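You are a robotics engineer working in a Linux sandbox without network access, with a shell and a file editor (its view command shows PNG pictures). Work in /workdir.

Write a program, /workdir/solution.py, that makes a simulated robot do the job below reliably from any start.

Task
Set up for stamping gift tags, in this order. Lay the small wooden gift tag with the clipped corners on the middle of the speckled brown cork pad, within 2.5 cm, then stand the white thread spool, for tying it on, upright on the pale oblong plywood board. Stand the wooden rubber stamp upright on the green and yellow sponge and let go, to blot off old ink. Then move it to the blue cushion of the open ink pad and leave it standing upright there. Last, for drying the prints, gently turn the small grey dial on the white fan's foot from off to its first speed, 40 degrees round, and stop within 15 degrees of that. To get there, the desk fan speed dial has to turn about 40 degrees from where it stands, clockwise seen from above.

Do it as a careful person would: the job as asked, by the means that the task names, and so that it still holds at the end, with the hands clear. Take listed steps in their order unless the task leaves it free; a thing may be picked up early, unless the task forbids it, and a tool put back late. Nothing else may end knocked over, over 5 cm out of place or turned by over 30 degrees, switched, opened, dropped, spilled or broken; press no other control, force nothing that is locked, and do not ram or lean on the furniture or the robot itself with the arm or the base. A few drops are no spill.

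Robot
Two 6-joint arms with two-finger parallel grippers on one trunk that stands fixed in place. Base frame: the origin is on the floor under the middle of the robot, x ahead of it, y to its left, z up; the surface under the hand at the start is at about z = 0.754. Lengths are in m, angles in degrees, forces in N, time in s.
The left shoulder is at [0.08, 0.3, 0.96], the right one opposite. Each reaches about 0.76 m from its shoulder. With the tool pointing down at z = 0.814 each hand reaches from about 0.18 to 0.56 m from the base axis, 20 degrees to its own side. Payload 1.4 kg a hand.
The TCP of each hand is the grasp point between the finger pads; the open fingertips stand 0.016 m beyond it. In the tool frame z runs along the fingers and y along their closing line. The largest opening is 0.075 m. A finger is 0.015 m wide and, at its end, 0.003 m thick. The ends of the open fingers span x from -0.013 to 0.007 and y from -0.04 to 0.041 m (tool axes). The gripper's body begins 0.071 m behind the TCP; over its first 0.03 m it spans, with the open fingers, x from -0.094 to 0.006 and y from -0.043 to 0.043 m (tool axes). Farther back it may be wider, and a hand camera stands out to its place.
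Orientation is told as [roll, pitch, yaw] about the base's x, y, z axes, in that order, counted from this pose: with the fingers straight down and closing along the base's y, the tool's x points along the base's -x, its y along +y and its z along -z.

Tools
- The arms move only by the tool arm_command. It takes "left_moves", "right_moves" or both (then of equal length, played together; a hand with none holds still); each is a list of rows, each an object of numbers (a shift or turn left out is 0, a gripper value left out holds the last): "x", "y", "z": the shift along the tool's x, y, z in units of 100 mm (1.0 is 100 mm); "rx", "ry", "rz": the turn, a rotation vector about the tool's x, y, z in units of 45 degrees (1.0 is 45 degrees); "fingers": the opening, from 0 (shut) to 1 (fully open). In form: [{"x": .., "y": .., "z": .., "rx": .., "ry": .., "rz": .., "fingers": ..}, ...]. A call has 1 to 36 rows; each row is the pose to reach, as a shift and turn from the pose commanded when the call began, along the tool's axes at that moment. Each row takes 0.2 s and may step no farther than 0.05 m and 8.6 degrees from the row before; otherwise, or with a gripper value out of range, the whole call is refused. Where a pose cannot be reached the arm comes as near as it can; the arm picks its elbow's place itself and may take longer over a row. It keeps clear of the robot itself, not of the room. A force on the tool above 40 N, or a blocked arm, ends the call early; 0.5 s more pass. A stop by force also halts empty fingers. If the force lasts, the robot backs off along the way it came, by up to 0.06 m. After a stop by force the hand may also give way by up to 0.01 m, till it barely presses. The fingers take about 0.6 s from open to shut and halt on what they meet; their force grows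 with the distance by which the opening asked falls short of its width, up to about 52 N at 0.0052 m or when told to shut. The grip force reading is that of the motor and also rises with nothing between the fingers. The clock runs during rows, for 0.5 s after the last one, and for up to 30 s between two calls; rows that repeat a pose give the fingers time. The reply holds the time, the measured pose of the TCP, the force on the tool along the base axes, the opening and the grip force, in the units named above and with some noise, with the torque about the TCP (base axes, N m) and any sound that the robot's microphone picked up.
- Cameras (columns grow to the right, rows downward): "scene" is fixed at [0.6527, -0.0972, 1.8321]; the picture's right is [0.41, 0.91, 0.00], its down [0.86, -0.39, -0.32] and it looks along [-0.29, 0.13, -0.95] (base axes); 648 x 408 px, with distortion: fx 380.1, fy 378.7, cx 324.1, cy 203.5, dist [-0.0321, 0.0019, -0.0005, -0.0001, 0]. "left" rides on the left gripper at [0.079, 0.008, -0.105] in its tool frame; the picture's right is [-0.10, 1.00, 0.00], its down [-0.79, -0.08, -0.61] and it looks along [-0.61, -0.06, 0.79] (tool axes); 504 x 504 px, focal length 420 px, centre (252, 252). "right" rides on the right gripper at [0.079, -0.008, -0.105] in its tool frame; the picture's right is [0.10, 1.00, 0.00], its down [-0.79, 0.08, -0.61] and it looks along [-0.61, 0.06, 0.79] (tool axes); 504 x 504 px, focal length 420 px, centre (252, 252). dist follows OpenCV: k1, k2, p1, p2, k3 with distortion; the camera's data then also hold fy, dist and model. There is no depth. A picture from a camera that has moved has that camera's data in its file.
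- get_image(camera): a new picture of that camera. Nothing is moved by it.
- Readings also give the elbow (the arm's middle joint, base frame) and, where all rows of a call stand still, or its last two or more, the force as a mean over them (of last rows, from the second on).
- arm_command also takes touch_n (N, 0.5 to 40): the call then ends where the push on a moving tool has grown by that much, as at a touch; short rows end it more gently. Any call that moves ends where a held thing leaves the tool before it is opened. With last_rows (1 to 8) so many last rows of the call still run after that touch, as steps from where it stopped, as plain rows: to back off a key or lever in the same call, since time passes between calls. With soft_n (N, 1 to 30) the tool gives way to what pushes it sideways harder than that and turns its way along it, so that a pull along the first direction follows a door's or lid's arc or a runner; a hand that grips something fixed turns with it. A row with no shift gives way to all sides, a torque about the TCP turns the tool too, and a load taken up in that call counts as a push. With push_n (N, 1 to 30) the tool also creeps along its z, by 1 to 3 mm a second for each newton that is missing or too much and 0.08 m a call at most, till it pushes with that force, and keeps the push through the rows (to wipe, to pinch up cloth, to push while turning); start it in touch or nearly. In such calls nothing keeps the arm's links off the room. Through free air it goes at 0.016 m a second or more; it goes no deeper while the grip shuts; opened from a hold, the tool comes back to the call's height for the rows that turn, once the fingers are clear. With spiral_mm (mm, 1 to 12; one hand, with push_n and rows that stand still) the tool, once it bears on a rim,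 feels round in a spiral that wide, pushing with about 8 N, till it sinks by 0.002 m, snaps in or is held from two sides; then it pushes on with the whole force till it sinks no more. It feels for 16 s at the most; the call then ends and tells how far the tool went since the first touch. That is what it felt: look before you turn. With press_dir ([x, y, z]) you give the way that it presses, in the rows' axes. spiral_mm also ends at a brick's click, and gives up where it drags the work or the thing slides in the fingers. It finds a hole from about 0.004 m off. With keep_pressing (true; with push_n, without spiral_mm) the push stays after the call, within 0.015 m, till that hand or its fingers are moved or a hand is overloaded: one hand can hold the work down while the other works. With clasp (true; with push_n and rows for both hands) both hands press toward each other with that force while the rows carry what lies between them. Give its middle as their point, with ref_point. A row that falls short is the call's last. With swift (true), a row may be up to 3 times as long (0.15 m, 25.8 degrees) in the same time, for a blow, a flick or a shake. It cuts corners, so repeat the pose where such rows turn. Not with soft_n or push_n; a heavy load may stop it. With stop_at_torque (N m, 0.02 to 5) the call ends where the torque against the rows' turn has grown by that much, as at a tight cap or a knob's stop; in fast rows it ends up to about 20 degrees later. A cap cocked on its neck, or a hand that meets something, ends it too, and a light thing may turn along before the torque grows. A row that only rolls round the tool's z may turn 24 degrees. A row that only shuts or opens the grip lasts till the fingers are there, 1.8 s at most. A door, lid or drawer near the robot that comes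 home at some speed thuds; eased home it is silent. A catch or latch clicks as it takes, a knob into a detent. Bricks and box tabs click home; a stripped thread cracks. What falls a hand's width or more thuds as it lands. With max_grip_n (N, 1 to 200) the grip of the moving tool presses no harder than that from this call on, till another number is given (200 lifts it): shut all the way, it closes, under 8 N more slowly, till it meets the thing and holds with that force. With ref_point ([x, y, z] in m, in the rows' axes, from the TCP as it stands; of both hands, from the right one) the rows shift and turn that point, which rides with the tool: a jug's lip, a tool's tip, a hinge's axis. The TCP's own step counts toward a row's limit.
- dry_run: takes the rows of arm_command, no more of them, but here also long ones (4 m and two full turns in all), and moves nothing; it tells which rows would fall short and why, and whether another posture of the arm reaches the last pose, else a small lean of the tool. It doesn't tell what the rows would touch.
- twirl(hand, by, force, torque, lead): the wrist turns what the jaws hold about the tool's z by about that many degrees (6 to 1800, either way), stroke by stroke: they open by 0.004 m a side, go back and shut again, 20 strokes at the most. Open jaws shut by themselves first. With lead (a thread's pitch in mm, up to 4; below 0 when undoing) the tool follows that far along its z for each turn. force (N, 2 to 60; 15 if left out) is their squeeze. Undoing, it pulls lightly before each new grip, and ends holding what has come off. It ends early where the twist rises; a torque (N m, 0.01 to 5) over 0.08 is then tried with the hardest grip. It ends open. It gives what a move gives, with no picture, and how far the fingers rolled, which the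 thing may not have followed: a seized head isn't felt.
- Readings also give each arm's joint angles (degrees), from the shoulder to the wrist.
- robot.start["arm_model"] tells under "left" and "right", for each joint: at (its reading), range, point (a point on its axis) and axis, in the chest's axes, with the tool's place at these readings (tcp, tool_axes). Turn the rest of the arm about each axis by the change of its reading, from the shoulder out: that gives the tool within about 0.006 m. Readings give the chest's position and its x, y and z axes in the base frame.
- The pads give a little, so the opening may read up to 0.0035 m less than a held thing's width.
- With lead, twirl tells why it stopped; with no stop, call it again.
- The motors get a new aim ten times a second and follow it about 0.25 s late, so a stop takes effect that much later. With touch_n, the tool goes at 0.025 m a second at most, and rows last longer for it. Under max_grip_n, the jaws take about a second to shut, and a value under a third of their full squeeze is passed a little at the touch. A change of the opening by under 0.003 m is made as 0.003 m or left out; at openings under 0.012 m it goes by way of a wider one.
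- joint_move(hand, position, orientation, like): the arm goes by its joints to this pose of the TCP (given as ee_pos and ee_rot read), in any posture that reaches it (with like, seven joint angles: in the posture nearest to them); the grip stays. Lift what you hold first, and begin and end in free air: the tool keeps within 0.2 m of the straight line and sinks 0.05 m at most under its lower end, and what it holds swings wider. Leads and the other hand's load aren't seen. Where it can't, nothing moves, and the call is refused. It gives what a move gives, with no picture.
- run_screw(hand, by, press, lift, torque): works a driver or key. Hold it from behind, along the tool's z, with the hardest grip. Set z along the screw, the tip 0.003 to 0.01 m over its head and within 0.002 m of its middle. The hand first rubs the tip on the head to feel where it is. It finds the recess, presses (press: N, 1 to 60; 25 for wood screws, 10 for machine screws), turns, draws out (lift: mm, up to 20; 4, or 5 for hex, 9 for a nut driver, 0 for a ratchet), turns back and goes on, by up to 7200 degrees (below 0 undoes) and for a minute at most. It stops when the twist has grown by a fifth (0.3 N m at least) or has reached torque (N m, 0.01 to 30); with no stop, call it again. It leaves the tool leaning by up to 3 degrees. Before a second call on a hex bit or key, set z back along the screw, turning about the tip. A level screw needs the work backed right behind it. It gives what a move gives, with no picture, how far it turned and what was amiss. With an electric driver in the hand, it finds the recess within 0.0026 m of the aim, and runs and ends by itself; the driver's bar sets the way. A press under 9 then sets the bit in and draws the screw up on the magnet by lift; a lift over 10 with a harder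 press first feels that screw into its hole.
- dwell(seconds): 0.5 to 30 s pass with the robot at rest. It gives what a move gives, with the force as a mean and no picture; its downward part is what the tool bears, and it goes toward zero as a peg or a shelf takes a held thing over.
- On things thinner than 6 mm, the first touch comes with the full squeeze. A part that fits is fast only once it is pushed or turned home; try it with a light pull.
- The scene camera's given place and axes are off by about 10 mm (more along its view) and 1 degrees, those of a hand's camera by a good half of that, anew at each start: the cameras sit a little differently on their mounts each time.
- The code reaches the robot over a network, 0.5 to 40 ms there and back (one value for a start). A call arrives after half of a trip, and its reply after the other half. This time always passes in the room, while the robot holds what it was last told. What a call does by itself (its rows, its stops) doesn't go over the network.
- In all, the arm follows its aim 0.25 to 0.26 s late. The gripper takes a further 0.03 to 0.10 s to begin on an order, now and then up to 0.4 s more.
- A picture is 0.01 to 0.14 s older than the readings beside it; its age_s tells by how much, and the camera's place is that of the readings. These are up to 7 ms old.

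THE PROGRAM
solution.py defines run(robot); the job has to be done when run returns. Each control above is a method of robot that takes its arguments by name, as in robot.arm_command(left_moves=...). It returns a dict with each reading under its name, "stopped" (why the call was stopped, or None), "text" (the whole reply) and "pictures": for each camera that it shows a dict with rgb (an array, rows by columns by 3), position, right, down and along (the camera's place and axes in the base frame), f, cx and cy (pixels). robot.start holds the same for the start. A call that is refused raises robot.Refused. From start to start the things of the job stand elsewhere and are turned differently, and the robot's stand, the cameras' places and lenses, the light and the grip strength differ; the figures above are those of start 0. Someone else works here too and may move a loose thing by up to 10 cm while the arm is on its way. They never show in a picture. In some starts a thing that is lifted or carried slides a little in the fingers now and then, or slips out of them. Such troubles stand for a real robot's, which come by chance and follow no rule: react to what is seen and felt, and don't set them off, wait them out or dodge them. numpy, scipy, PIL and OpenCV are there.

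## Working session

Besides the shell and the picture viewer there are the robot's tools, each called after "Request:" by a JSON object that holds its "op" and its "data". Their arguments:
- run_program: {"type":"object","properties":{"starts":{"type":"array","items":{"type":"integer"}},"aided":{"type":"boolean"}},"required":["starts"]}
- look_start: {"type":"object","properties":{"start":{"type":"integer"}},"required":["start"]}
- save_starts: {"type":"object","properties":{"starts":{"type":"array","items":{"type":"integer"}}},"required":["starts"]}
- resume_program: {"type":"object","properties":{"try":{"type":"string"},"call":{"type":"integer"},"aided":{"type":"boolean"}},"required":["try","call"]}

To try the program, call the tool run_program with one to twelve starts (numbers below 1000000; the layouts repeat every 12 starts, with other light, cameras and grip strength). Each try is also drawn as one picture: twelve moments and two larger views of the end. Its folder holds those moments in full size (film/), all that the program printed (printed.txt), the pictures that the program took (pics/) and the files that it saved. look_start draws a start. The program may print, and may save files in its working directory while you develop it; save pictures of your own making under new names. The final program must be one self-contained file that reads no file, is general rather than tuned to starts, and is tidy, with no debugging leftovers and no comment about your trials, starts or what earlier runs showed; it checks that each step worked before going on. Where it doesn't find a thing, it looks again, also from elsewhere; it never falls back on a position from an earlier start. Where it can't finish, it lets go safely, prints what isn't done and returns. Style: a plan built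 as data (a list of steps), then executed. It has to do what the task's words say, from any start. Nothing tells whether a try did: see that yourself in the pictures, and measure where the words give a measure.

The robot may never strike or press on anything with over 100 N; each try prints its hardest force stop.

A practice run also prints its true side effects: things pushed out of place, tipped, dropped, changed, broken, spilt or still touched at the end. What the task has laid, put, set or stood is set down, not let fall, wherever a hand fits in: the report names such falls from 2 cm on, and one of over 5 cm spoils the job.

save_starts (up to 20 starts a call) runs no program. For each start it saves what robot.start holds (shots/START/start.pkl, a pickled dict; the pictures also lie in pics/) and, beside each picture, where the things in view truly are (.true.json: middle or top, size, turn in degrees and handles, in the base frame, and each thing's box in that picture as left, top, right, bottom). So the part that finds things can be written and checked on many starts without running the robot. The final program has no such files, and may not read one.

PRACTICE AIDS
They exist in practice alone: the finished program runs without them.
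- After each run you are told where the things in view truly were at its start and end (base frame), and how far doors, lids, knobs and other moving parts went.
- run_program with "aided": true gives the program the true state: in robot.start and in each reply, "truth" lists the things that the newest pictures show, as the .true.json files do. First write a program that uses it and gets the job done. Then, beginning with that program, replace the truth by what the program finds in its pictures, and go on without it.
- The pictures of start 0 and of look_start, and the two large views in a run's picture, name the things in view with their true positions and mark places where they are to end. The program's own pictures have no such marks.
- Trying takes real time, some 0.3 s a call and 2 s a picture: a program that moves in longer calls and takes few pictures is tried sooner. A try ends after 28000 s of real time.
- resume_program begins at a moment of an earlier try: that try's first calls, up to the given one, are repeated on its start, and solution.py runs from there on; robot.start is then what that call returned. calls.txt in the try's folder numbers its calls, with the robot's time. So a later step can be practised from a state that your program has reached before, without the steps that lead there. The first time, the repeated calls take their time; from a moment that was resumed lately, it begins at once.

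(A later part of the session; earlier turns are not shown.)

Request:
{"op": "run_program", "data": {"starts": [40,41,42,43,44,45,46,47,48,49,50,51], "aided": true}}

```text
start 40: the program ran to its end; ended at 365 s after 202 calls; force stops 0; side effects: none; picture: runs/028_start40/film.png
truly, at the start (base frame, m): plywood gift tag middle [0.454, 0.106, 0.762], turned -90.0 degrees; cork pad middle [0.391, 0.315, 0.769], turned 136.0 degrees; thread spool middle [0.288, 0.291, 0.781], turned -99.0 degrees; plywood base board middle [0.57, 0.273, 0.764], turned -92.0 degrees; rubber stamp middle [0.436, -0.181, 0.799], turned -20.0 degrees; sponge middle [0.322, 0.03, 0.776]; ink top [0.564, 0.14, 0.774], turned -90.0 degrees; desk fan speed dial middle [0.665, -0.18, 0.807], turned to 0.0 degrees (shut 0.0, open 120.0); ice-cream stick middle [0.519, 0.455, 0.806], turned -65.0 degrees; rough wood block middle [0.512, 0.478, 0.782], turned -77.0 degrees; glue gun switch middle [0.535, -0.069, 0.862], slid to 0.0 (shut 0.0, open 0.008); ink pad middle [0.6, 0.14, 0.768], turned -90.0 degrees; hot glue gun middle [0.515, -0.054, 0.81], turned 142.0 degrees; desk fan vanes middle [0.693, -0.18, 1.025], turned to 0.0 degrees (shut 0.0, open 180.0); desk fan middle [0.735, -0.18, 0.959], turned -90.0 degrees; marker pen middle [0.745, 0.29, 0.769], turned -104.0 degrees
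truly, at the end (base frame, m): plywood gift tag middle [0.395, 0.317, 0.78], turned -42.0 degrees; cork pad middle [0.396, 0.319, 0.769], turned 138.0 degrees; thread spool middle [0.591, 0.296, 0.79], turned -100.0 degrees; plywood base board middle [0.57, 0.273, 0.764], turned -92.0 degrees; rubber stamp middle [0.565, 0.142, 0.813], turned 91.0 degrees; sponge middle [0.322, 0.031, 0.776]; ink top [0.564, 0.14, 0.774], turned -90.0 degrees; desk fan speed dial middle [0.665, -0.18, 0.807], turned to 43.8 degrees (shut 0.0, open 120.0); ice-cream stick middle [0.519, 0.455, 0.806], turned -65.0 degrees; rough wood block middle [0.512, 0.478, 0.782], turned -77.0 degrees; art brush middle [0.68, -0.56, 0.865], turned -80.0 degrees
truly, parts that move: desk fan speed dial turns from 0 (shut) to 120 (open) degrees: 0 at the start, 0 to 43.8 on the way, 43.8 at the end; glue gun switch slides from 0 (shut) to 8 (open) mm: 0 at the start, 0 to 0 on the way, 0 at the end; desk fan vanes turns from 0 (shut) to 180 (open) degrees: 0 at the start, 0 to 44874.4 on the way, 44874.4 at the end; glue gun trigger slides from 0 (shut) to 12 (open) mm: -0 at the start, -0 to -0 on the way, -0 at the end
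Done: put the gift tag on the cork pad.
Done: put the thread spool on the plywood board.
Done: put the rubber stamp on the sponge.
Done: put the rubber stamp on the ink cushion.
Done: turn the speed dial by 40 degrees.

start 41: the program ran to its end; ended at 422 s after 235 calls; force stops 0; side effects: none; picture: runs/028_start41/film.png
truly, at the start (base frame, m): plywood gift tag middle [0.431, 0.083, 0.762], turned -90.0 degrees; cork pad middle [0.43, 0.283, 0.769], turned -136.0 degrees; thread spool middle [0.337, 0.231, 0.781], turned 71.0 degrees; plywood base board middle [0.578, 0.261, 0.764], turned 112.0 degrees; rubber stamp middle [0.36, -0.231, 0.799], turned -174.0 degrees; sponge middle [0.296, 0.009, 0.776]; ink top [0.552, 0.057, 0.774], turned -2.0 degrees; desk fan speed dial middle [0.665, -0.23, 0.807], turned to 0.0 degrees (shut 0.0, open 120.0); ice-cream stick middle [0.519, 0.405, 0.806], turned -65.0 degrees; rough wood block middle [0.512, 0.428, 0.782], turned -77.0 degrees; glue gun switch middle [0.535, -0.119, 0.862], slid to 0.0 (shut 0.0, open 0.008); hot glue gun middle [0.515, -0.104, 0.81], turned 142.0 degrees; glue gun trigger middle [0.521, -0.108, 0.799], slid to -0.0 (shut 0.0, open 0.012); ink pad middle [0.553, 0.093, 0.768], turned -2.0 degrees; desk fan vanes middle [0.693, -0.23, 1.025], turned to 0.0 degrees (shut 0.0, open 180.0); desk fan middle [0.735, -0.23, 0.959], turned -90.0 degrees
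truly, at the end (base frame, m): plywood gift tag middle [0.441, 0.276, 0.78], turned 46.0 degrees; cork pad middle [0.429, 0.283, 0.769], turned -137.0 degrees; thread spool middle [0.579, 0.258, 0.79], turned 176.0 degrees; plywood base board middle [0.578, 0.261, 0.764], turned 112.0 degrees; rubber stamp middle [0.554, 0.055, 0.813], turned -2.0 degrees; sponge middle [0.296, 0.009, 0.776]; ink top [0.552, 0.057, 0.774], turned -2.0 degrees; desk fan speed dial middle [0.665, -0.23, 0.807], turned to 43.2 degrees (shut 0.0, open 120.0); rough wood block middle [0.512, 0.428, 0.782], turned -77.0 degrees; ice-cream stick middle [0.519, 0.405, 0.806], turned -65.0 degrees
truly, parts that move: desk fan speed dial turns from 0 (shut) to 120 (open) degrees: 0 at the start, 0 to 43.2 on the way, 43.2 at the end; glue gun switch slides from 0 (shut) to 8 (open) mm: 0 at the start, 0 to 0 on the way, 0 at the end; glue gun trigger slides from 0 (shut) to 12 (open) mm: -0 at the start, -0 to -0 on the way, -0 at the end; desk fan vanes turns from 0 (shut) to 180 (open) degrees: 0 at the start, 0 to 37267.5 on the way, 37267.5 at the end
Setback: the fingers didn't close on the gift tag.
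Setback: the fingers didn't close on the gift tag.
Setback: the gift tag doesn't show from close by.
Done: put the gift tag on the cork pad.
Done: put the thread spool on the plywood board.
Done: put the rubber stamp on the sponge.
Done: put the rubber stamp on the ink cushion.
Done: turn the speed dial by 40 degrees.

start 42: the program ran to its end; ended at 336 s after 198 calls; force stops 0; side effects: none; picture: runs/028_start42/film.png
truly, at the start (base frame, m): plywood gift tag middle [0.406, 0.052, 0.762], turned -90.0 degrees; cork pad middle [0.417, 0.272, 0.769], turned -149.0 degrees; thread spool middle [0.375, 0.179, 0.781], turned 91.0 degrees; plywood base board middle [0.63, 0.251, 0.764], turned 92.0 degrees; rubber stamp middle [0.31, -0.153, 0.799], turned 66.0 degrees; sponge middle [0.26, -0.01, 0.776]; ink top [0.558, 0.031, 0.774], turned -8.0 degrees; desk fan speed dial middle [0.665, -0.23, 0.807], turned to 0.0 degrees (shut 0.0, open 120.0); ice-cream stick middle [0.519, 0.405, 0.806], turned -65.0 degrees; drawing pin middle [0.516, 0.44, 0.81], turned -70.0 degrees; rough wood block middle [0.512, 0.428, 0.782], turned -77.0 degrees; glue gun switch middle [0.535, -0.119, 0.862], slid to 0.0 (shut 0.0, open 0.008); hot glue gun middle [0.515, -0.104, 0.81], turned 142.0 degrees; glue gun trigger middle [0.521, -0.108, 0.799], slid to -0.0 (shut 0.0, open 0.012); ink pad middle [0.563, 0.067, 0.768], turned -8.0 degrees; desk fan vanes middle [0.693, -0.23, 1.025], turned to 0.0 degrees (shut 0.0, open 180.0)
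truly, at the end (base frame, m): plywood gift tag middle [0.414, 0.275, 0.78], turned 32.0 degrees; cork pad middle [0.417, 0.272, 0.769], turned -149.0 degrees; thread spool middle [0.63, 0.255, 0.79], turned 51.0 degrees; plywood base board middle [0.63, 0.251, 0.764], turned 92.0 degrees; rubber stamp middle [0.562, 0.032, 0.813], turned -19.0 degrees; sponge middle [0.26, -0.01, 0.776]; desk fan speed dial middle [0.665, -0.23, 0.807], turned to 42.9 degrees (shut 0.0, open 120.0); rough wood block middle [0.512, 0.428, 0.782], turned -77.0 degrees; ice-cream stick middle [0.519, 0.405, 0.806], turned -65.0 degrees; art brush middle [0.68, -0.61, 0.865], turned -80.0 degrees; chequered paper vanes middle [0.53, 0.815, 0.769], its own corners [[0.421, 0.866, 0.765], [0.479, 0.706, 0.764], [0.536, 0.812, 0.765], [0.581, 0.924, 0.764]], 79% lying open; chequered pinwheel hub middle [0.53, 0.815, 0.763], turned to 0.0 degrees (shut 0.0, open 360.0)
truly, parts that move: desk fan speed dial turns from 0 (shut) to 120 (open) degrees: 0 at the start, 0 to 42.9 on the way, 42.9 at the end; glue gun switch slides from 0 (shut) to 8 (open) mm: 0 at the start, 0 to 0 on the way, 0 at the end; glue gun trigger slides from 0 (shut) to 12 (open) mm: -0 at the start, -0 to -0 on the way, -0 at the end; desk fan vanes turns from 0 (shut) to 180 (open) degrees: 0 at the start, 0 to 40679.5 on the way, 40679.5 at the end; chequered pinwheel hub turns from 0 (shut) to 360 (open) degrees: 0 at the start, 0 to 0 on the way, 0 at the end
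Done: put the gift tag on the cork pad.
Done: put the thread spool on the plywood board.
Done: put the rubber stamp on the sponge.
Done: put the rubber stamp on the ink cushion.
Done: turn the speed dial by 40 degrees.

start 43: the program ran to its end; ended at 329 s after 196 calls; force stops 0; side effects: none; picture: runs/028_start43/film.png
truly, at the start (base frame, m): plywood gift tag middle [0.408, 0.111, 0.762], turned -90.0 degrees; cork pad middle [0.495, 0.305, 0.769], turned -97.0 degrees; thread spool middle [0.375, 0.249, 0.781], turned 153.0 degrees; plywood base board middle [0.64, 0.301, 0.764], turned 2.0 degrees; rubber stamp middle [0.362, -0.235, 0.799], turned -49.0 degrees; sponge middle [0.29, -0.021, 0.776]; ink top [0.522, 0.108, 0.774], turned -1.0 degrees; desk fan speed dial middle [0.665, -0.18, 0.807], turned to 0.0 degrees (shut 0.0, open 120.0); ice-cream stick middle [0.519, 0.455, 0.806], turned -65.0 degrees; rough wood block middle [0.512, 0.478, 0.782], turned -77.0 degrees; ink pad middle [0.523, 0.144, 0.768], turned -1.0 degrees; hot glue gun middle [0.515, -0.054, 0.81], turned 142.0 degrees; desk fan vanes middle [0.693, -0.18, 1.025], turned to 0.0 degrees (shut 0.0, open 180.0); desk fan middle [0.735, -0.18, 0.959], turned -90.0 degrees; marker pen middle [0.745, 0.29, 0.769], turned -104.0 degrees; art brush middle [0.68, -0.56, 0.865], turned -80.0 degrees
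truly, at the end (base frame, m): plywood gift tag middle [0.493, 0.306, 0.78], turned -96.0 degrees; cork pad middle [0.5, 0.304, 0.769], turned -97.0 degrees; thread spool middle [0.655, 0.39, 0.79], turned 122.0 degrees; plywood base board middle [0.653, 0.39, 0.764], turned 0.0 degrees; rubber stamp middle [0.523, 0.106, 0.813], turned -1.0 degrees; sponge middle [0.29, -0.021, 0.776]; desk fan speed dial middle [0.665, -0.18, 0.807], turned to 42.5 degrees (shut 0.0, open 120.0); ice-cream stick middle [0.519, 0.455, 0.806], turned -65.0 degrees; rough wood block middle [0.512, 0.478, 0.782], turned -77.0 degrees; art brush middle [0.68, -0.56, 0.865], turned -80.0 degrees
truly, parts that move: desk fan speed dial turns from 0 (shut) to 120 (open) degrees: 0 at the start, 0 to 42.5 on the way, 42.5 at the end; desk fan vanes turns from 0 (shut) to 180 (open) degrees: 0 at the start, 0 to 37166.4 on the way, 37166.4 at the end; glue gun trigger slides from 0 (shut) to 12 (open) mm: -0 at the start, -0 to -0 on the way, -0 at the end; glue gun switch slides from 0 (shut) to 8 (open) mm: 0 at the start, 0 to 0 on the way, 0 at the end
Done: put the gift tag on the cork pad.
Done: put the thread spool on the plywood board.
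Done: put the rubber stamp on the sponge.
Done: put the rubber stamp on the ink cushion.
Done: turn the speed dial by 40 degrees.

start 44: the program ran to its end; ended at 359 s after 207 calls; force stops 0; side effects: none; picture: runs/028_start44/film.png
truly, at the start (base frame, m): plywood gift tag middle [0.431, 0.106, 0.762], turned -90.0 degrees; cork pad middle [0.418, 0.305, 0.769], turned 157.0 degrees; thread spool middle [0.365, 0.138, 0.781], turned 77.0 degrees; plywood base board middle [0.561, 0.315, 0.764], turned -179.0 degrees; rubber stamp middle [0.417, -0.249, 0.799], turned -57.0 degrees; sponge middle [0.237, -0.028, 0.776]; ink top [0.585, 0.157, 0.774], turned -111.0 degrees; desk fan speed dial middle [0.665, -0.18, 0.807], turned to 0.0 degrees (shut 0.0, open 120.0); ice-cream stick middle [0.519, 0.455, 0.806], turned -65.0 degrees; rough wood block middle [0.512, 0.478, 0.782], turned -77.0 degrees; ink pad middle [0.619, 0.144, 0.768], turned -111.0 degrees; hot glue gun middle [0.515, -0.054, 0.81], turned 142.0 degrees; desk fan vanes middle [0.693, -0.18, 1.025], turned to 0.0 degrees (shut 0.0, open 180.0); desk fan middle [0.735, -0.18, 0.959], turned -90.0 degrees; marker pen middle [0.745, 0.29, 0.769], turned -104.0 degrees; art brush middle [0.68, -0.56, 0.865], turned -80.0 degrees
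truly, at the end (base frame, m): plywood gift tag middle [0.418, 0.307, 0.78], turned -23.0 degrees; cork pad middle [0.418, 0.305, 0.769], turned 157.0 degrees; thread spool middle [0.56, 0.316, 0.79], turned 108.0 degrees; plywood base board middle [0.561, 0.315, 0.764], turned -179.0 degrees; rubber stamp middle [0.587, 0.155, 0.813], turned -111.0 degrees; sponge middle [0.237, -0.028, 0.776]; ink top [0.585, 0.156, 0.774], turned -111.0 degrees; desk fan speed dial middle [0.665, -0.18, 0.807], turned to 43.2 degrees (shut 0.0, open 120.0); ice-cream stick middle [0.519, 0.455, 0.806], turned -65.0 degrees; rough wood block middle [0.512, 0.478, 0.782], turned -77.0 degrees; art brush middle [0.68, -0.56, 0.865], turned -80.0 degrees
truly, parts that move: desk fan speed dial turns from 0 (shut) to 120 (open) degrees: 0 at the start, 0 to 43.2 on the way, 43.2 at the end; desk fan vanes turns from 0 (shut) to 180 (open) degrees: 0 at the start, 0 to 41639.8 on the way, 41639.8 at the end; glue gun switch slides from 0 (shut) to 8 (open) mm: 0 at the start, 0 to 0 on the way, 0 at the end; glue gun trigger slides from 0 (shut) to 12 (open) mm: -0 at the start, -0 to -0 on the way, -0 at the end
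Done: put the gift tag on the cork pad.
Done: put the thread spool on the plywood board.
Done: put the rubber stamp on the sponge.
Done: put the rubber stamp on the ink cushion.
Done: turn the speed dial by 40 degrees.

start 45: the program ran to its end; ended at 323 s after 201 calls; force stops 0; side effects: none; picture: runs/028_start45/film.png
truly, at the start (base frame, m): plywood gift tag middle [0.476, 0.137, 0.762], turned -90.0 degrees; cork pad middle [0.446, 0.32, 0.769], turned -85.0 degrees; thread spool middle [0.369, 0.186, 0.781], turned 32.0 degrees; plywood base board middle [0.584, 0.295, 0.764], turned 141.0 degrees; rubber stamp middle [0.294, -0.066, 0.799], turned 173.0 degrees; sponge middle [0.289, 0.031, 0.776]; ink top [0.599, 0.108, 0.775], turned -75.0 degrees; desk fan speed dial middle [0.665, -0.18, 0.807], turned to 0.0 degrees (shut 0.0, open 120.0); ice-cream stick middle [0.519, 0.455, 0.806], turned -65.0 degrees; rough wood block middle [0.512, 0.478, 0.782], turned -77.0 degrees; hot glue gun middle [0.515, -0.054, 0.81], turned 142.0 degrees; ink pad middle [0.634, 0.117, 0.771], turned -75.0 degrees; desk fan vanes middle [0.693, -0.18, 1.025], turned to 0.0 degrees (shut 0.0, open 180.0); desk fan middle [0.735, -0.18, 0.959], turned -90.0 degrees; marker pen middle [0.745, 0.29, 0.769], turned -104.0 degrees; art brush middle [0.68, -0.56, 0.865], turned -80.0 degrees
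truly, at the end (base frame, m): plywood gift tag middle [0.443, 0.321, 0.78], turned -85.0 degrees; cork pad middle [0.448, 0.32, 0.769], turned -85.0 degrees; thread spool middle [0.583, 0.296, 0.79], turned 44.0 degrees; plywood base board middle [0.584, 0.295, 0.764], turned 141.0 degrees; rubber stamp middle [0.599, 0.104, 0.814], turned -76.0 degrees; sponge middle [0.289, 0.031, 0.776]; ink top [0.599, 0.108, 0.775], turned -75.0 degrees; desk fan speed dial middle [0.665, -0.18, 0.807], turned to 42.6 degrees (shut 0.0, open 120.0); ice-cream stick middle [0.519, 0.455, 0.806], turned -65.0 degrees; rough wood block middle [0.512, 0.478, 0.782], turned -77.0 degrees; art brush middle [0.68, -0.56, 0.865], turned -80.0 degrees
truly, parts that move: desk fan speed dial turns from 0 (shut) to 120 (open) degrees: 0 at the start, 0 to 42.6 on the way, 42.6 at the end; desk fan vanes turns from 0 (shut) to 180 (open) degrees: 0 at the start, 0 to 40906.9 on the way, 40906.9 at the end; glue gun switch slides from 0 (shut) to 8 (open) mm: 0 at the start, 0 to 0 on the way, 0 at the end; glue gun trigger slides from 0 (shut) to 12 (open) mm: -0 at the start, -0 to -0 on the way, -0 at the end
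Done: put the gift tag on the cork pad.
Done: put the thread spool on the plywood board.
Done: put the rubber stamp on the sponge.
Done: put the rubber stamp on the ink cushion.
Done: turn the speed dial by 40 degrees.

start 46: the simulator could not run this start; take another

start 47: the program ran to its end; ended at 366 s after 216 calls; force stops 0; side effects: none; picture: runs/028_start47/film.png
truly, at the start (base frame, m): plywood gift tag middle [0.409, 0.138, 0.762], turned -90.0 degrees; cork pad middle [0.432, 0.291, 0.769], turned -173.0 degrees; thread spool middle [0.335, 0.27, 0.781], turned -138.0 degrees; plywood base board middle [0.564, 0.273, 0.764], turned 92.0 degrees; rubber stamp middle [0.349, -0.172, 0.799], turned 108.0 degrees; sponge middle [0.309, -0.043, 0.776]; ink top [0.576, 0.105, 0.774], turned 92.0 degrees; desk fan speed dial middle [0.665, -0.18, 0.807], turned to 0.0 degrees (shut 0.0, open 120.0); ice-cream stick middle [0.519, 0.455, 0.806], turned -65.0 degrees; rough wood block middle [0.512, 0.478, 0.782], turned -77.0 degrees; ink pad middle [0.54, 0.104, 0.768], turned 92.0 degrees; hot glue gun middle [0.515, -0.054, 0.81], turned 142.0 degrees; desk fan vanes middle [0.693, -0.18, 1.025], turned to 0.0 degrees (shut 0.0, open 180.0); desk fan middle [0.735, -0.18, 0.959], turned -90.0 degrees; marker pen middle [0.745, 0.29, 0.769], turned -104.0 degrees; pin tin middle [0.775, 0.47, 0.768], turned -90.0 degrees
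truly, at the end (base frame, m): plywood gift tag middle [0.432, 0.297, 0.78], turned 7.0 degrees; cork pad middle [0.432, 0.297, 0.769], turned -173.0 degrees; thread spool middle [0.566, 0.275, 0.79], turned 114.0 degrees; plywood base board middle [0.564, 0.273, 0.764], turned 92.0 degrees; rubber stamp middle [0.579, 0.108, 0.813], turned -87.0 degrees; sponge middle [0.308, -0.042, 0.776]; ink top [0.576, 0.105, 0.774], turned 92.0 degrees; desk fan speed dial middle [0.665, -0.18, 0.807], turned to 42.5 degrees (shut 0.0, open 120.0); ice-cream stick middle [0.519, 0.455, 0.806], turned -65.0 degrees; rough wood block middle [0.512, 0.478, 0.782], turned -77.0 degrees; chequered paper vanes middle [0.53, 0.865, 0.769], its own corners [[0.421, 0.916, 0.765], [0.479, 0.756, 0.764], [0.536, 0.862, 0.765], [0.581, 0.974, 0.764]], 79% lying open
truly, parts that move: desk fan speed dial turns from 0 (shut) to 120 (open) degrees: 0 at the start, 0 to 42.5 on the way, 42.5 at the end; desk fan vanes turns from 0 (shut) to 180 (open) degrees: 0 at the start, 0 to 38404.9 on the way, 38404.9 at the end; glue gun switch slides from 0 (shut) to 8 (open) mm: 0 at the start, 0 to 0 on the way, 0 at the end; glue gun trigger slides from 0 (shut) to 12 (open) mm: -0 at the start, -0 to -0 on the way, -0 at the end
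Done: put the gift tag on the cork pad.
Done: put the thread spool on the plywood board.
Done: put the rubber stamp on the sponge.
Done: put the rubber stamp on the ink cushion.
Done: turn the speed dial by 40 degrees.

start 48: the program ran to its end; ended at 355 s after 204 calls; force stops 0; side effects: none; picture: runs/028_start48/film.png
truly, at the start (base frame, m): plywood gift tag middle [0.442, 0.158, 0.762], turned -90.0 degrees; cork pad middle [0.407, 0.273, 0.769], turned -99.0 degrees; thread spool middle [0.267, 0.217, 0.781], turned -157.0 degrees; plywood base board middle [0.637, 0.373, 0.764], turned 75.0 degrees; rubber stamp middle [0.269, -0.205, 0.799], turned -136.0 degrees; sponge middle [0.279, -0.114, 0.776]; ink top [0.705, 0.174, 0.774], turned 117.0 degrees; desk fan speed dial middle [0.665, -0.18, 0.807], turned to 0.0 degrees (shut 0.0, open 120.0); ice-cream stick middle [0.519, 0.455, 0.806], turned -65.0 degrees; rough wood block middle [0.512, 0.478, 0.782], turned -77.0 degrees; hot glue gun middle [0.515, -0.054, 0.81], turned 142.0 degrees; ink pad middle [0.673, 0.158, 0.768], turned 117.0 degrees; desk fan vanes middle [0.693, -0.18, 1.025], turned to 0.0 degrees (shut 0.0, open 180.0); desk fan middle [0.735, -0.18, 0.959], turned -90.0 degrees; marker pen middle [0.745, 0.29, 0.769], turned -104.0 degrees; art brush middle [0.68, -0.56, 0.865], turned -80.0 degrees
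truly, at the end (base frame, m): plywood gift tag middle [0.402, 0.274, 0.78], turned -99.0 degrees; cork pad middle [0.402, 0.274, 0.769], turned -99.0 degrees; thread spool middle [0.638, 0.374, 0.79], turned -52.0 degrees; plywood base board middle [0.637, 0.373, 0.764], turned 75.0 degrees; rubber stamp middle [0.697, 0.172, 0.813], turned -62.0 degrees; sponge middle [0.278, -0.114, 0.776]; ink top [0.707, 0.174, 0.774], turned 117.0 degrees; desk fan speed dial middle [0.665, -0.18, 0.807], turned to 43.4 degrees (shut 0.0, open 120.0); rough wood block middle [0.512, 0.478, 0.782], turned -77.0 degrees; ice-cream stick middle [0.519, 0.455, 0.806], turned -65.0 degrees; art brush middle [0.68, -0.56, 0.865], turned -80.0 degrees
truly, parts that move: desk fan speed dial turns from 0 (shut) to 120 (open) degrees: 0 at the start, 0 to 43.4 on the way, 43.4 at the end; desk fan vanes turns from 0 (shut) to 180 (open) degrees: 0 at the start, 0 to 37292.8 on the way, 37292.8 at the end; glue gun trigger slides from 0 (shut) to 12 (open) mm: -0 at the start, -0 to -0 on the way, -0 at the end; glue gun switch slides from 0 (shut) to 8 (open) mm: 0 at the start, 0 to 0 on the way, 0 at the end
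Done: put the gift tag on the cork pad.
Done: put the thread spool on the plywood board.
Done: put the rubber stamp on the sponge.
Done: put the rubber stamp on the ink cushion.
Done: turn the speed dial by 40 degrees.

start 49: the simulator could not run this start; take another

start 50: the simulator could not run this start; take another

start 51: the program ran to its end; ended at 358 s after 207 calls; force stops 0; side effects: none; picture: runs/028_start51/film.png
truly, at the start (base frame, m): plywood gift tag middle [0.411, 0.097, 0.762], turned -90.0 degrees; cork pad middle [0.45, 0.293, 0.769], turned 51.0 degrees; thread spool middle [0.355, 0.298, 0.781], turned -55.0 degrees; plywood base board middle [0.636, 0.356, 0.764], turned 86.0 degrees; rubber stamp middle [0.338, -0.234, 0.799], turned -175.0 degrees; sponge middle [0.236, -0.067, 0.776]; ink top [0.55, 0.124, 0.774], turned -91.0 degrees; desk fan speed dial middle [0.665, -0.18, 0.807], turned to 0.0 degrees (shut 0.0, open 120.0); ice-cream stick middle [0.519, 0.455, 0.806], turned -65.0 degrees; rough wood block middle [0.512, 0.478, 0.782], turned -77.0 degrees; ink pad middle [0.586, 0.123, 0.768], turned -91.0 degrees; hot glue gun middle [0.515, -0.054, 0.81], turned 142.0 degrees; desk fan vanes middle [0.693, -0.18, 1.025], turned to 0.0 degrees (shut 0.0, open 180.0); desk fan middle [0.735, -0.18, 0.959], turned -90.0 degrees; marker pen middle [0.745, 0.29, 0.769], turned -104.0 degrees; art brush middle [0.68, -0.56, 0.865], turned -80.0 degrees
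truly, at the end (base frame, m): plywood gift tag middle [0.449, 0.295, 0.78], turned 51.0 degrees; cork pad middle [0.447, 0.297, 0.769], turned 51.0 degrees; thread spool middle [0.643, 0.359, 0.79], turned -76.0 degrees; plywood base board middle [0.636, 0.356, 0.764], turned 86.0 degrees; rubber stamp middle [0.548, 0.125, 0.813], turned 90.0 degrees; sponge middle [0.236, -0.067, 0.776]; ink top [0.55, 0.124, 0.774], turned -91.0 degrees; desk fan speed dial middle [0.665, -0.18, 0.807], turned to 43.3 degrees (shut 0.0, open 120.0); rough wood block middle [0.512, 0.478, 0.782], turned -77.0 degrees; ice-cream stick middle [0.519, 0.455, 0.806], turned -65.0 degrees; art brush middle [0.68, -0.56, 0.865], turned -80.0 degrees
truly, parts that move: desk fan speed dial turns from 0 (shut) to 120 (open) degrees: 0 at the start, 0 to 43.3 on the way, 43.3 at the end; desk fan vanes turns from 0 (shut) to 180 (open) degrees: 0 at the start, 0 to 39997.1 on the way, 39997.1 at the end; glue gun trigger slides from 0 (shut) to 12 (open) mm: -0 at the start, -0 to -0 on the way, -0 at the end; glue gun switch slides from 0 (shut) to 8 (open) mm: 0 at the start, 0 to 0 on the way, 0 at the end
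Done: put the gift tag on the cork pad.
Done: put the thread spool on the plywood board.
Done: put the rubber stamp on the sponge.
Done: put the rubber stamp on the ink cushion.
Done: turn the speed dial by 40 degrees.
```

```bash
cd /workdir; ls; ls runs | tail; ls runs/028; wc -l src/*.py
```

```text
dev
mk.sh
mkx.sh
pics
runs
shots
solution.py
src
start0
v
028_start42
028_start43
028_start44
028_start45
028_start46
028_start47
028_start48
028_start49
028_start50
028_start51
  139 src/a_geometry.py
   56 src/b_kinematics.py
  143 src/c_colours.py
  350 src/d_world.py
  101 src/e_space.py
  190 src/f_arm.py
  141 src/g_eyes.py
  357 src/h_job.py
 1477 totalls: cannot access 'runs/028': No such file or directory
```

```bash
cd /workdir; cat src/a_geometry.py src/b_kinematics.py src/c_colours.py
```

```text
from dataclasses import dataclass, field

import cv2
import numpy as np
from scipy import ndimage
from scipy.spatial.transform import Rotation

DEG = np.pi / 180
UP = np.array([0.0, 0.0, 1.0])


# ---------------------------------------------------------------- geometry

def frame(position=(0, 0, 0), rotation=np.eye(3)):
    pose = np.eye(4)
    pose[:3, :3], pose[:3, 3] = rotation, position
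    return pose


def turn(axes, *degrees):
    """Pose that turns about the named fixed axes, in that order."""
    return frame(rotation=Rotation.from_euler(axes, degrees, degrees=True).as_matrix().reshape(3, 3))


def twist(six):
    """Pose from a shift and a rotation vector."""
    return frame(six[:3], Rotation.from_rotvec(six[3:]).as_matrix())


def untwist(pose):
    return np.r_[pose[:3, 3], Rotation.from_matrix(pose[:3, :3]).as_rotvec()]


def apply(pose, points):
    """A point or points carried by one pose, or by each of a stack of poses."""
    shift = pose[..., :3, 3] if np.ndim(points) == 1 else pose[..., None, :3, 3]
    return points @ np.swapaxes(pose[..., :3, :3], -1, -2) + shift


def raised(pose, height):
    return frame(height * UP) @ pose


def heading(vector):
    return np.arctan2(vector[1], vector[0]) / DEG


def angle_between(poses, pose):
    """Degrees by which each of the poses is turned from another."""
    return np.arccos(np.clip(((poses[..., :3, :3] * pose[:3, :3]).sum(axis=(-1, -2)) - 1) / 2, -1, 1)) / DEG


def lies(pose):
    """Whether a thing at this pose has fallen over."""
    return pose[..., 2, 2] < 0.8


def wrapped(angle, period=360):
    return (angle + period / 2) % period - period / 2


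def aim(position, azimuth, tilt=0.0, roll=0.0):
    """Tool pose: fingers down, then leant by `tilt` so that they point toward `azimuth`."""
    return frame(position) @ turn("zyz", roll, -tilt, azimuth) @ turn("y", 180)


inv = np.linalg.inv
norm = np.linalg.norm


# ---------------------------------------------------------------- shapes

def prism(outline, *heights):
    return np.array([[x, y, z] for x, y in outline for z in heights])


def slab(length, width, *heights, corner=0.0):
    arc = np.linspace(0, np.pi / 2, 5 if corner else 1)
    return prism([(i * (length / 2 - corner + corner * np.cos(a)), j * (width / 2 - corner + corner * np.sin(a)))
                  for i in (-1, 1) for j in (-1, 1) for a in arc], *heights)


def lathe(*profile):
    """Round body from (radius, height) pairs."""
    around = np.linspace(0, 2 * np.pi, 32, endpoint=False)
    return np.array([[r * np.cos(a), r * np.sin(a), z] for r, z in profile for a in around])


@dataclass(frozen=True)
class Stance:
    """A way in which a thing can rest."""
    period: int             # turn after which it looks the same; 0 if round
    height: float = 0.0     # of the middle of its foot over what it rests on
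    lean: float = 0.0
    spin: float = 0.0


@dataclass(eq=False)
class Thing:
    """What a thing looks like. Its frame stands in the middle of its foot, x along its length."""
    name: str
    size: tuple             # length, width, height
    colour: str
    parts: list             # convex parts that show this colour
    stances: tuple          # upright comes first
    backdrops: tuple = ()   # colours, besides the table's, that it may be seen against
    give: float = 0.0003    # how unsure its height and level are
    hold: tuple = None      # height at which the fingers take it, its width there, and their force

    def __post_init__(self):
        self.points = np.vstack(self.parts)
        self.middle = (self.points.min(axis=0) + self.points.max(axis=0)) / 2


TAG = Thing("gift tag", (.1, .06, .004), "pale",
            [prism([(.05, -.03), (.05, .03), (-.034, .03), (-.05, .014), (-.05, -.014), (-.034, -.03)], .004)],
            (Stance(360),), ("tan", "green", "blue"), hold=(0.0, .06, 25))
CORK = Thing("cork pad", (.09, .07, .018), "tan", [slab(.09, .07, 0, .018)], (Stance(180),))
BOARD = Thing("plywood board", (.13, .09, .009), "wood", [slab(.13, .09, 0, .009)], (Stance(180),))
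SPOOL = Thing("thread spool", (.028, .028, .043), "white",
              [lathe((.0142, .001), (.0142, .004)), lathe((.0126, .004), (.0126, .04)),
               lathe((.0142, .04), (.0142, .043))],
              (Stance(0), Stance(180, .014, 90)), ("wood", "pale", "tan", "green", "blue"), hold=(.034, .028, 20))
SPONGE = Thing("sponge", (.096, .066, .035), "green", [slab(.095, .065, .027, .034, corner=.009)],
               (Stance(180),), ("wood",), 0.001)
INK = Thing("ink cushion", (.096, .058, .014), "blue", [slab(.101, .061, .014)], (Stance(180),), ("dark",), 0.002)
STAMP = Thing("rubber stamp", (.062, .032, .078), "wood",
              [slab(.061, .031, .003, .016), lathe((.008, .016), (.008, .038)),
               lathe((.008, .037), (.0135, .052), (.0155, .0575), (.016, .062), (.0147, .068), (.0125, .0715),
                     (.008, .075), (.003, .0772))],
              (Stance(180), Stance(360, .016, 90), Stance(360, .035, 110, 90)), ("green", "blue", "dark"),
              hold=(.061, .032, 30))
FOOT = Thing("fan's foot", (.22, .22, .036), "white", [lathe((.11, 0), (.1075, .01))], (Stance(0),))
DIAL = Thing("speed dial", (.031, .031, .024), "grey",
             [lathe((.0162, 0), (.0149, .014)), slab(.029, .0085, .014, .0252)], (Stance(180, .035),), ("light",),
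             hold=(.0125, .031, 30))
SUPPORTS, CARRIED = (SPONGE, INK, BOARD, CORK), (TAG, SPOOL, STAMP)
LOOSE = (*SUPPORTS, *CARRIED)
THINGS = (*LOOSE, FOOT, DIAL)


# ---------------------------------------------------------------- kinematics

class Chain:
    """One arm's kinematics; every method takes a stack of postures (radians) or poses."""

    def __init__(self, start, hand):
        model = start["arm_model"][hand]
        chest = frame(start["chest position"], np.array(start["chest axes"]).T)
        self.joints = [k for k, (low, high) in enumerate(model["range"]) if high > low]
        self.zero = np.array(model["at"])[self.joints] * DEG
        self.low, self.high = np.array(model["range"])[self.joints].T * DEG
        axes = np.array(model["axis"])[self.joints] @ chest[:3, :3].T
        self.axes = axes / norm(axes, axis=1, keepdims=True)
        self.points = apply(chest, np.array(model["point"])[self.joints])
        self.tool = chest @ frame(model["tcp"], Rotation.from_matrix(np.array(model["tool_axes"]).T).as_matrix())
        self.base = self.points[0]

    def links(self, q):
        """How each link is displaced from the model's posture."""
        q = np.atleast_2d(q)
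        turns = Rotation.from_rotvec(((q - self.zero)[..., None] * self.axes).reshape(-1, 3)).as_matrix()
        links = np.zeros((len(q), 6, 4, 4))
        links[..., :3, :3], links[..., 3, 3] = turns.reshape(-1, 6, 3, 3), 1
        links[..., :3, 3] = self.points - np.einsum("nkij,kj->nki", links[..., :3, :3], self.points)
        for k in range(1, 6):
            links[:, k] = links[:, k - 1] @ links[:, k]
        return links

    def forward(self, q):
        poses = self.links(q)[:, 5] @ self.tool
        return poses if np.ndim(q) == 2 else poses[0]

    def inverse(self, poses):
        """Elbow-up postures for the poses, and how far each stays from the joints' ends (below 0: not reached)."""
        poses = np.reshape(poses, (-1, 4, 4))
        wrist = apply(poses, apply(inv(self.tool), self.points[5:]))[:, 0] - self.base
        azimuth = np.arctan2(wrist[:, 1], wrist[:, 0])
        spin = np.arctan2(poses[:, 1, 1], poses[:, 0, 1]) - np.pi / 2 - azimuth
        q = np.tile(np.radians([0.0, 30, 90, 40, 90, 0]), (len(poses), 1))
        q[:, 0] = azimuth * np.sign(self.axes[0, 2])
        q[:, 5] = wrapped(spin, 2 * np.pi) * np.sign(self.axes[5, 2])
        for _ in range(25):
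            links = self.links(q)
            tool = links[:, 5] @ self.tool
            axes = np.einsum("nkij,kj->nki", links[..., :3, :3], self.axes)
            points = np.einsum("nkij,kj->nki", links[..., :3, :3], self.points) + links[..., :3, 3]
            miss = np.c_[poses[:, :3, 3] - tool[:, :3, 3],
                         0.2 * Rotation.from_matrix(poses[:, :3, :3] @ np.swapaxes(tool[:, :3, :3], 1, 2)).as_rotvec()]
            jacobian = np.concatenate([np.cross(axes, tool[:, None, :3, 3] - points), 0.2 * axes], axis=2)
            step = np.linalg.solve(jacobian @ np.swapaxes(jacobian, 1, 2) + 1e-5 * np.eye(6),
                                   jacobian @ miss[..., None])[..., 0]
            q = np.clip(q + step / np.maximum(1, np.abs(step).max(axis=1, keepdims=True) / 0.4), self.low, self.high)
        room = np.minimum(q - self.low, self.high - q).min(axis=1) / DEG
        return q, np.where(norm(miss, axis=1) < 3e-4, room, -1.0)


# ---------------------------------------------------------------- pictures

def colour_masks(rgb):
    """The picture, balanced on the table's orange, and a mask for each material."""
    image = cv2.GaussianBlur(rgb.astype(np.float32), (0, 0), 0.8)
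    glare = image[..., 0] > 245
    orange = (image[..., 1] < 0.5 * image[..., 0]) & (image[..., 0] > 110)
    if orange.mean() > 0.02:
        gain = np.array([220, 86, 58]) / np.median(image[orange], axis=0)
        image *= np.sqrt(gain * gain[0]).astype(np.float32)
    r, g, b = np.moveaxis(image + 1, 2, 0)
    green = (g > 1.15 * r) & (g > 1.1 * b)
    blue = (b > 1.25 * r) & (b > 1.12 * g) & (b > 80)
    dark = (np.maximum(r, np.maximum(g, b)) < 85) & ~green & ~blue
    table = ((g - 0.5 * b < 0.34 * r) | glare) & (g < 0.62 * r) & ~dark
    warm = ~table & ~dark & (g < 1.08 * r)
    wood = warm & (b < 0.86 * g)
    pale = wood & (g + b > 1.41 * r) & (r > 125)
    cream = np.median(b[pale] / g[pale]) if pale.mean() > 0.02 else 0.79
    neutral = warm & (b > min(cream + 0.07, 0.86) * g) & (b < 1.2 * r)
    surround = cv2.morphologyEx(g, cv2.MORPH_CLOSE, np.ones((1, 121), np.uint8))
    grey = (dark | (r < 1.6 * g) & ~green & ~blue) & (g < 0.76 * surround)
    return image, {"table": table, "dark": dark, "wood": wood, "pale": pale, "tan": wood & ~pale, "green": green,
                   "blue": blue, "white": neutral & (r > 100), "grey": grey, "light": ~grey & ~dark}


@dataclass(eq=False)
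class View:
    """One picture, with the readings that it was taken at."""
    camera: str
    lens: dict
    posture: np.ndarray = None
    reading: np.ndarray = None
    gap: float = 0.0
    seen: set = field(default_factory=set)

    def __post_init__(self):
        self.image, self.masks = colour_masks(self.lens["rgb"])
        self.hidden = np.zeros(self.image.shape[:2], np.uint8)
        self.focal = np.array([self.lens["f"], self.lens.get("fy", self.lens["f"])])
        self.middle = np.array([self.lens["cx"], self.lens["cy"]]) - 0.5
        self.radial = np.asarray(self.lens.get("dist", (0, 0)))[:2]

    def stretch(self, flat):
        r2 = np.minimum((flat ** 2).sum(axis=-1, keepdims=True), 2.0)
        return 1 + self.radial[0] * r2 + self.radial[1] * r2 ** 2

    def project(self, points):
        """Pixels of points that are given in the camera's frame."""
        flat = points[..., :2] / np.maximum(points[..., 2:], 0.01)
        return flat * self.stretch(flat) * self.focal + self.middle

    def on_level(self, eye, pixels, height):
        """Where the pixels' rays from the camera pose `eye` come down to a height."""
        seen = flat = (np.asarray(pixels) - self.middle) / self.focal
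        for _ in range(3):
            flat = seen / self.stretch(flat)
        rays = np.concatenate([flat, np.ones_like(flat[..., :1])], axis=-1) @ eye[:3, :3].T
        return eye[:3, 3] + rays * (height - eye[2, 3]) / np.minimum(rays[..., 2:], -1e-3)

    def paint(self, canvas, parts, scale=1.0, corner=(0, 0)):
        """Fills the outlines of convex parts that are given in the camera's frame."""
        for part in parts:
            pixels = (self.project(part) - corner + 0.5) * scale - 0.5
            cv2.fillConvexPoly(canvas, cv2.convexHull(np.int32(np.round(16 * pixels))), 1, shift=4)
        return canvas

    def shown(self, points):
        """Share of the points, given in the camera's frame, that lie in the picture and aren't masked."""
        columns, rows = np.int32(np.clip(self.project(points), -1, np.array(self.hidden.shape[::-1]))).T + 1
        clear = np.pad(self.hidden, 1, constant_values=1)[rows, columns].T == 0
        return np.mean(clear & (points[..., 2] > 0.04), axis=-1)


def sample(image, pixels):
    return cv2.remap(image, pixels.astype(np.float32), None, cv2.INTER_LINEAR)


def match(view, evidence, thing, placed, reach):
    """Slides the thing's outline (`placed`: its pose in the camera's frame) up to `reach` pixels each way.

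    Gives the best score (1 at most) and the pixel that the thing's middle then lies on."""
    parts = [apply(placed, part) for part in thing.parts]
    pixels = view.project(np.vstack(parts))
    extent = np.ptp(pixels, axis=0) + 1
    scale = min(1.0, 40 / np.sqrt(extent.prod()))
    corner, span = pixels.min(axis=0) - 5 / scale, np.int32(extent * scale) + 11
    inside = view.paint(np.zeros(span[::-1], np.uint8), parts, scale, corner)
    ring = cv2.dilate(inside, np.ones((9, 9), np.uint8)) - cv2.dilate(inside, np.ones((3, 3), np.uint8))
    weights = np.float32(inside / inside.sum() - ring / ring.sum()) / 2
    steps = int(reach * scale) + 1
    patch = cv2.warpAffine(evidence, np.c_[np.eye(2) * scale, (0.5 - corner) * scale - 0.5 + steps],
                           tuple(span + 2 * steps))
    told = cv2.matchTemplate(np.abs(patch), np.abs(weights), cv2.TM_CCORR)
    scores = cv2.matchTemplate(patch, weights, cv2.TM_CCORR) / np.maximum(told, 0.3 + 0.6 * told)
    _, score, _, where = cv2.minMaxLoc(scores)
    return score, view.project(apply(placed, thing.middle)) + (np.array(where) - steps) / scale


def outline(view, thing, placed):
    """Points along the thing's outline: where they lie on the thing, their pixels and outward normals."""
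    hulls = [(part, view.project(apply(placed, part))) for part in thing.parts]
    orders = [cv2.convexHull(np.float32(pixels), returnPoints=False)[:, 0] for _, pixels in hulls]
    found = []
    for (part, pixels), order in zip(hulls, orders):
        loop = np.r_[order, order[0]]
        sides = np.diff(pixels[loop], axis=0)
        run = np.r_[0, np.cumsum(norm(sides, axis=1))]
        stops = np.arange(1, run[-1], max(2.5, run[-1] / 110))
        side = np.searchsorted(run, stops) - 1
        points = np.column_stack([np.interp(stops, run, part[loop, k]) for k in range(3)])
        at = view.project(apply(placed, points))
        normals = sides[side][:, ::-1] * [1, -1] / norm(sides[side], axis=1, keepdims=True)
        others = [np.float32(p[o]) for (_, p), o in zip(hulls, orders) if p is not pixels]
        free = [all(cv2.pointPolygonTest(other, tuple(spot), False) < 0 for other in others)
                for spot in at + 2.5 * normals]
        found.append(np.c_[points, at, normals][np.array(free, bool)])
    found = np.vstack(found)
    return found[:, :3], found[:, 3:5], found[:, 5:]


def edges(view, evidence, thing, placed, reach):
    """Seeks the thing's real edge within `reach` pixels of its expected outline.

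    Gives points on the thing, the edge's pixels, its normals, and how many points could have been told."""
    points, pixels, normals = outline(view, thing, placed)
    steps = np.arange(-reach - 4, reach + 4.1, 0.5)
    lines = pixels[:, None] + steps[:, None] * normals[:, None]
    strips = np.lib.stride_tricks.sliding_window_view(sample(evidence, lines), 17, axis=1)
    inner, outer = strips[..., :7].mean(axis=2), strips[..., 10:].mean(axis=2)
    jump = inner - outer + 0.3 * (strips[..., 6] - strips[..., 10])
    best = np.argmax(jump - 0.4 * np.abs(steps[8:-8]) / reach, axis=1)
    rows = np.arange(len(best))
    colours = np.lib.stride_tricks.sliding_window_view(sample(view.image, lines), 17, axis=1)[rows, best, :, 3:-3]
    contrast = colours[..., 0] - colours[..., -1]
    share = np.einsum("ncs,nc->ns", colours - colours[..., -1:], contrast) / (1 + (contrast ** 2).sum(axis=1))[:, None]
    shift = steps[best + 3] + 0.5 * (np.clip(share, 0, 1).sum(axis=1) - 0.5)
    good = (inner[rows, best] > 0.45) & (outer[rows, best] < -0.3)
    here = strips[:, strips.shape[1] // 2]
    telling = good | ((np.abs(here[:, :4]).mean(axis=1) > 0.7) & (np.abs(here[:, -4:]).mean(axis=1) > 0.7))
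    return points[good], (pixels + shift[:, None] * normals)[good], normals[good], telling.sum(), len(points)
```

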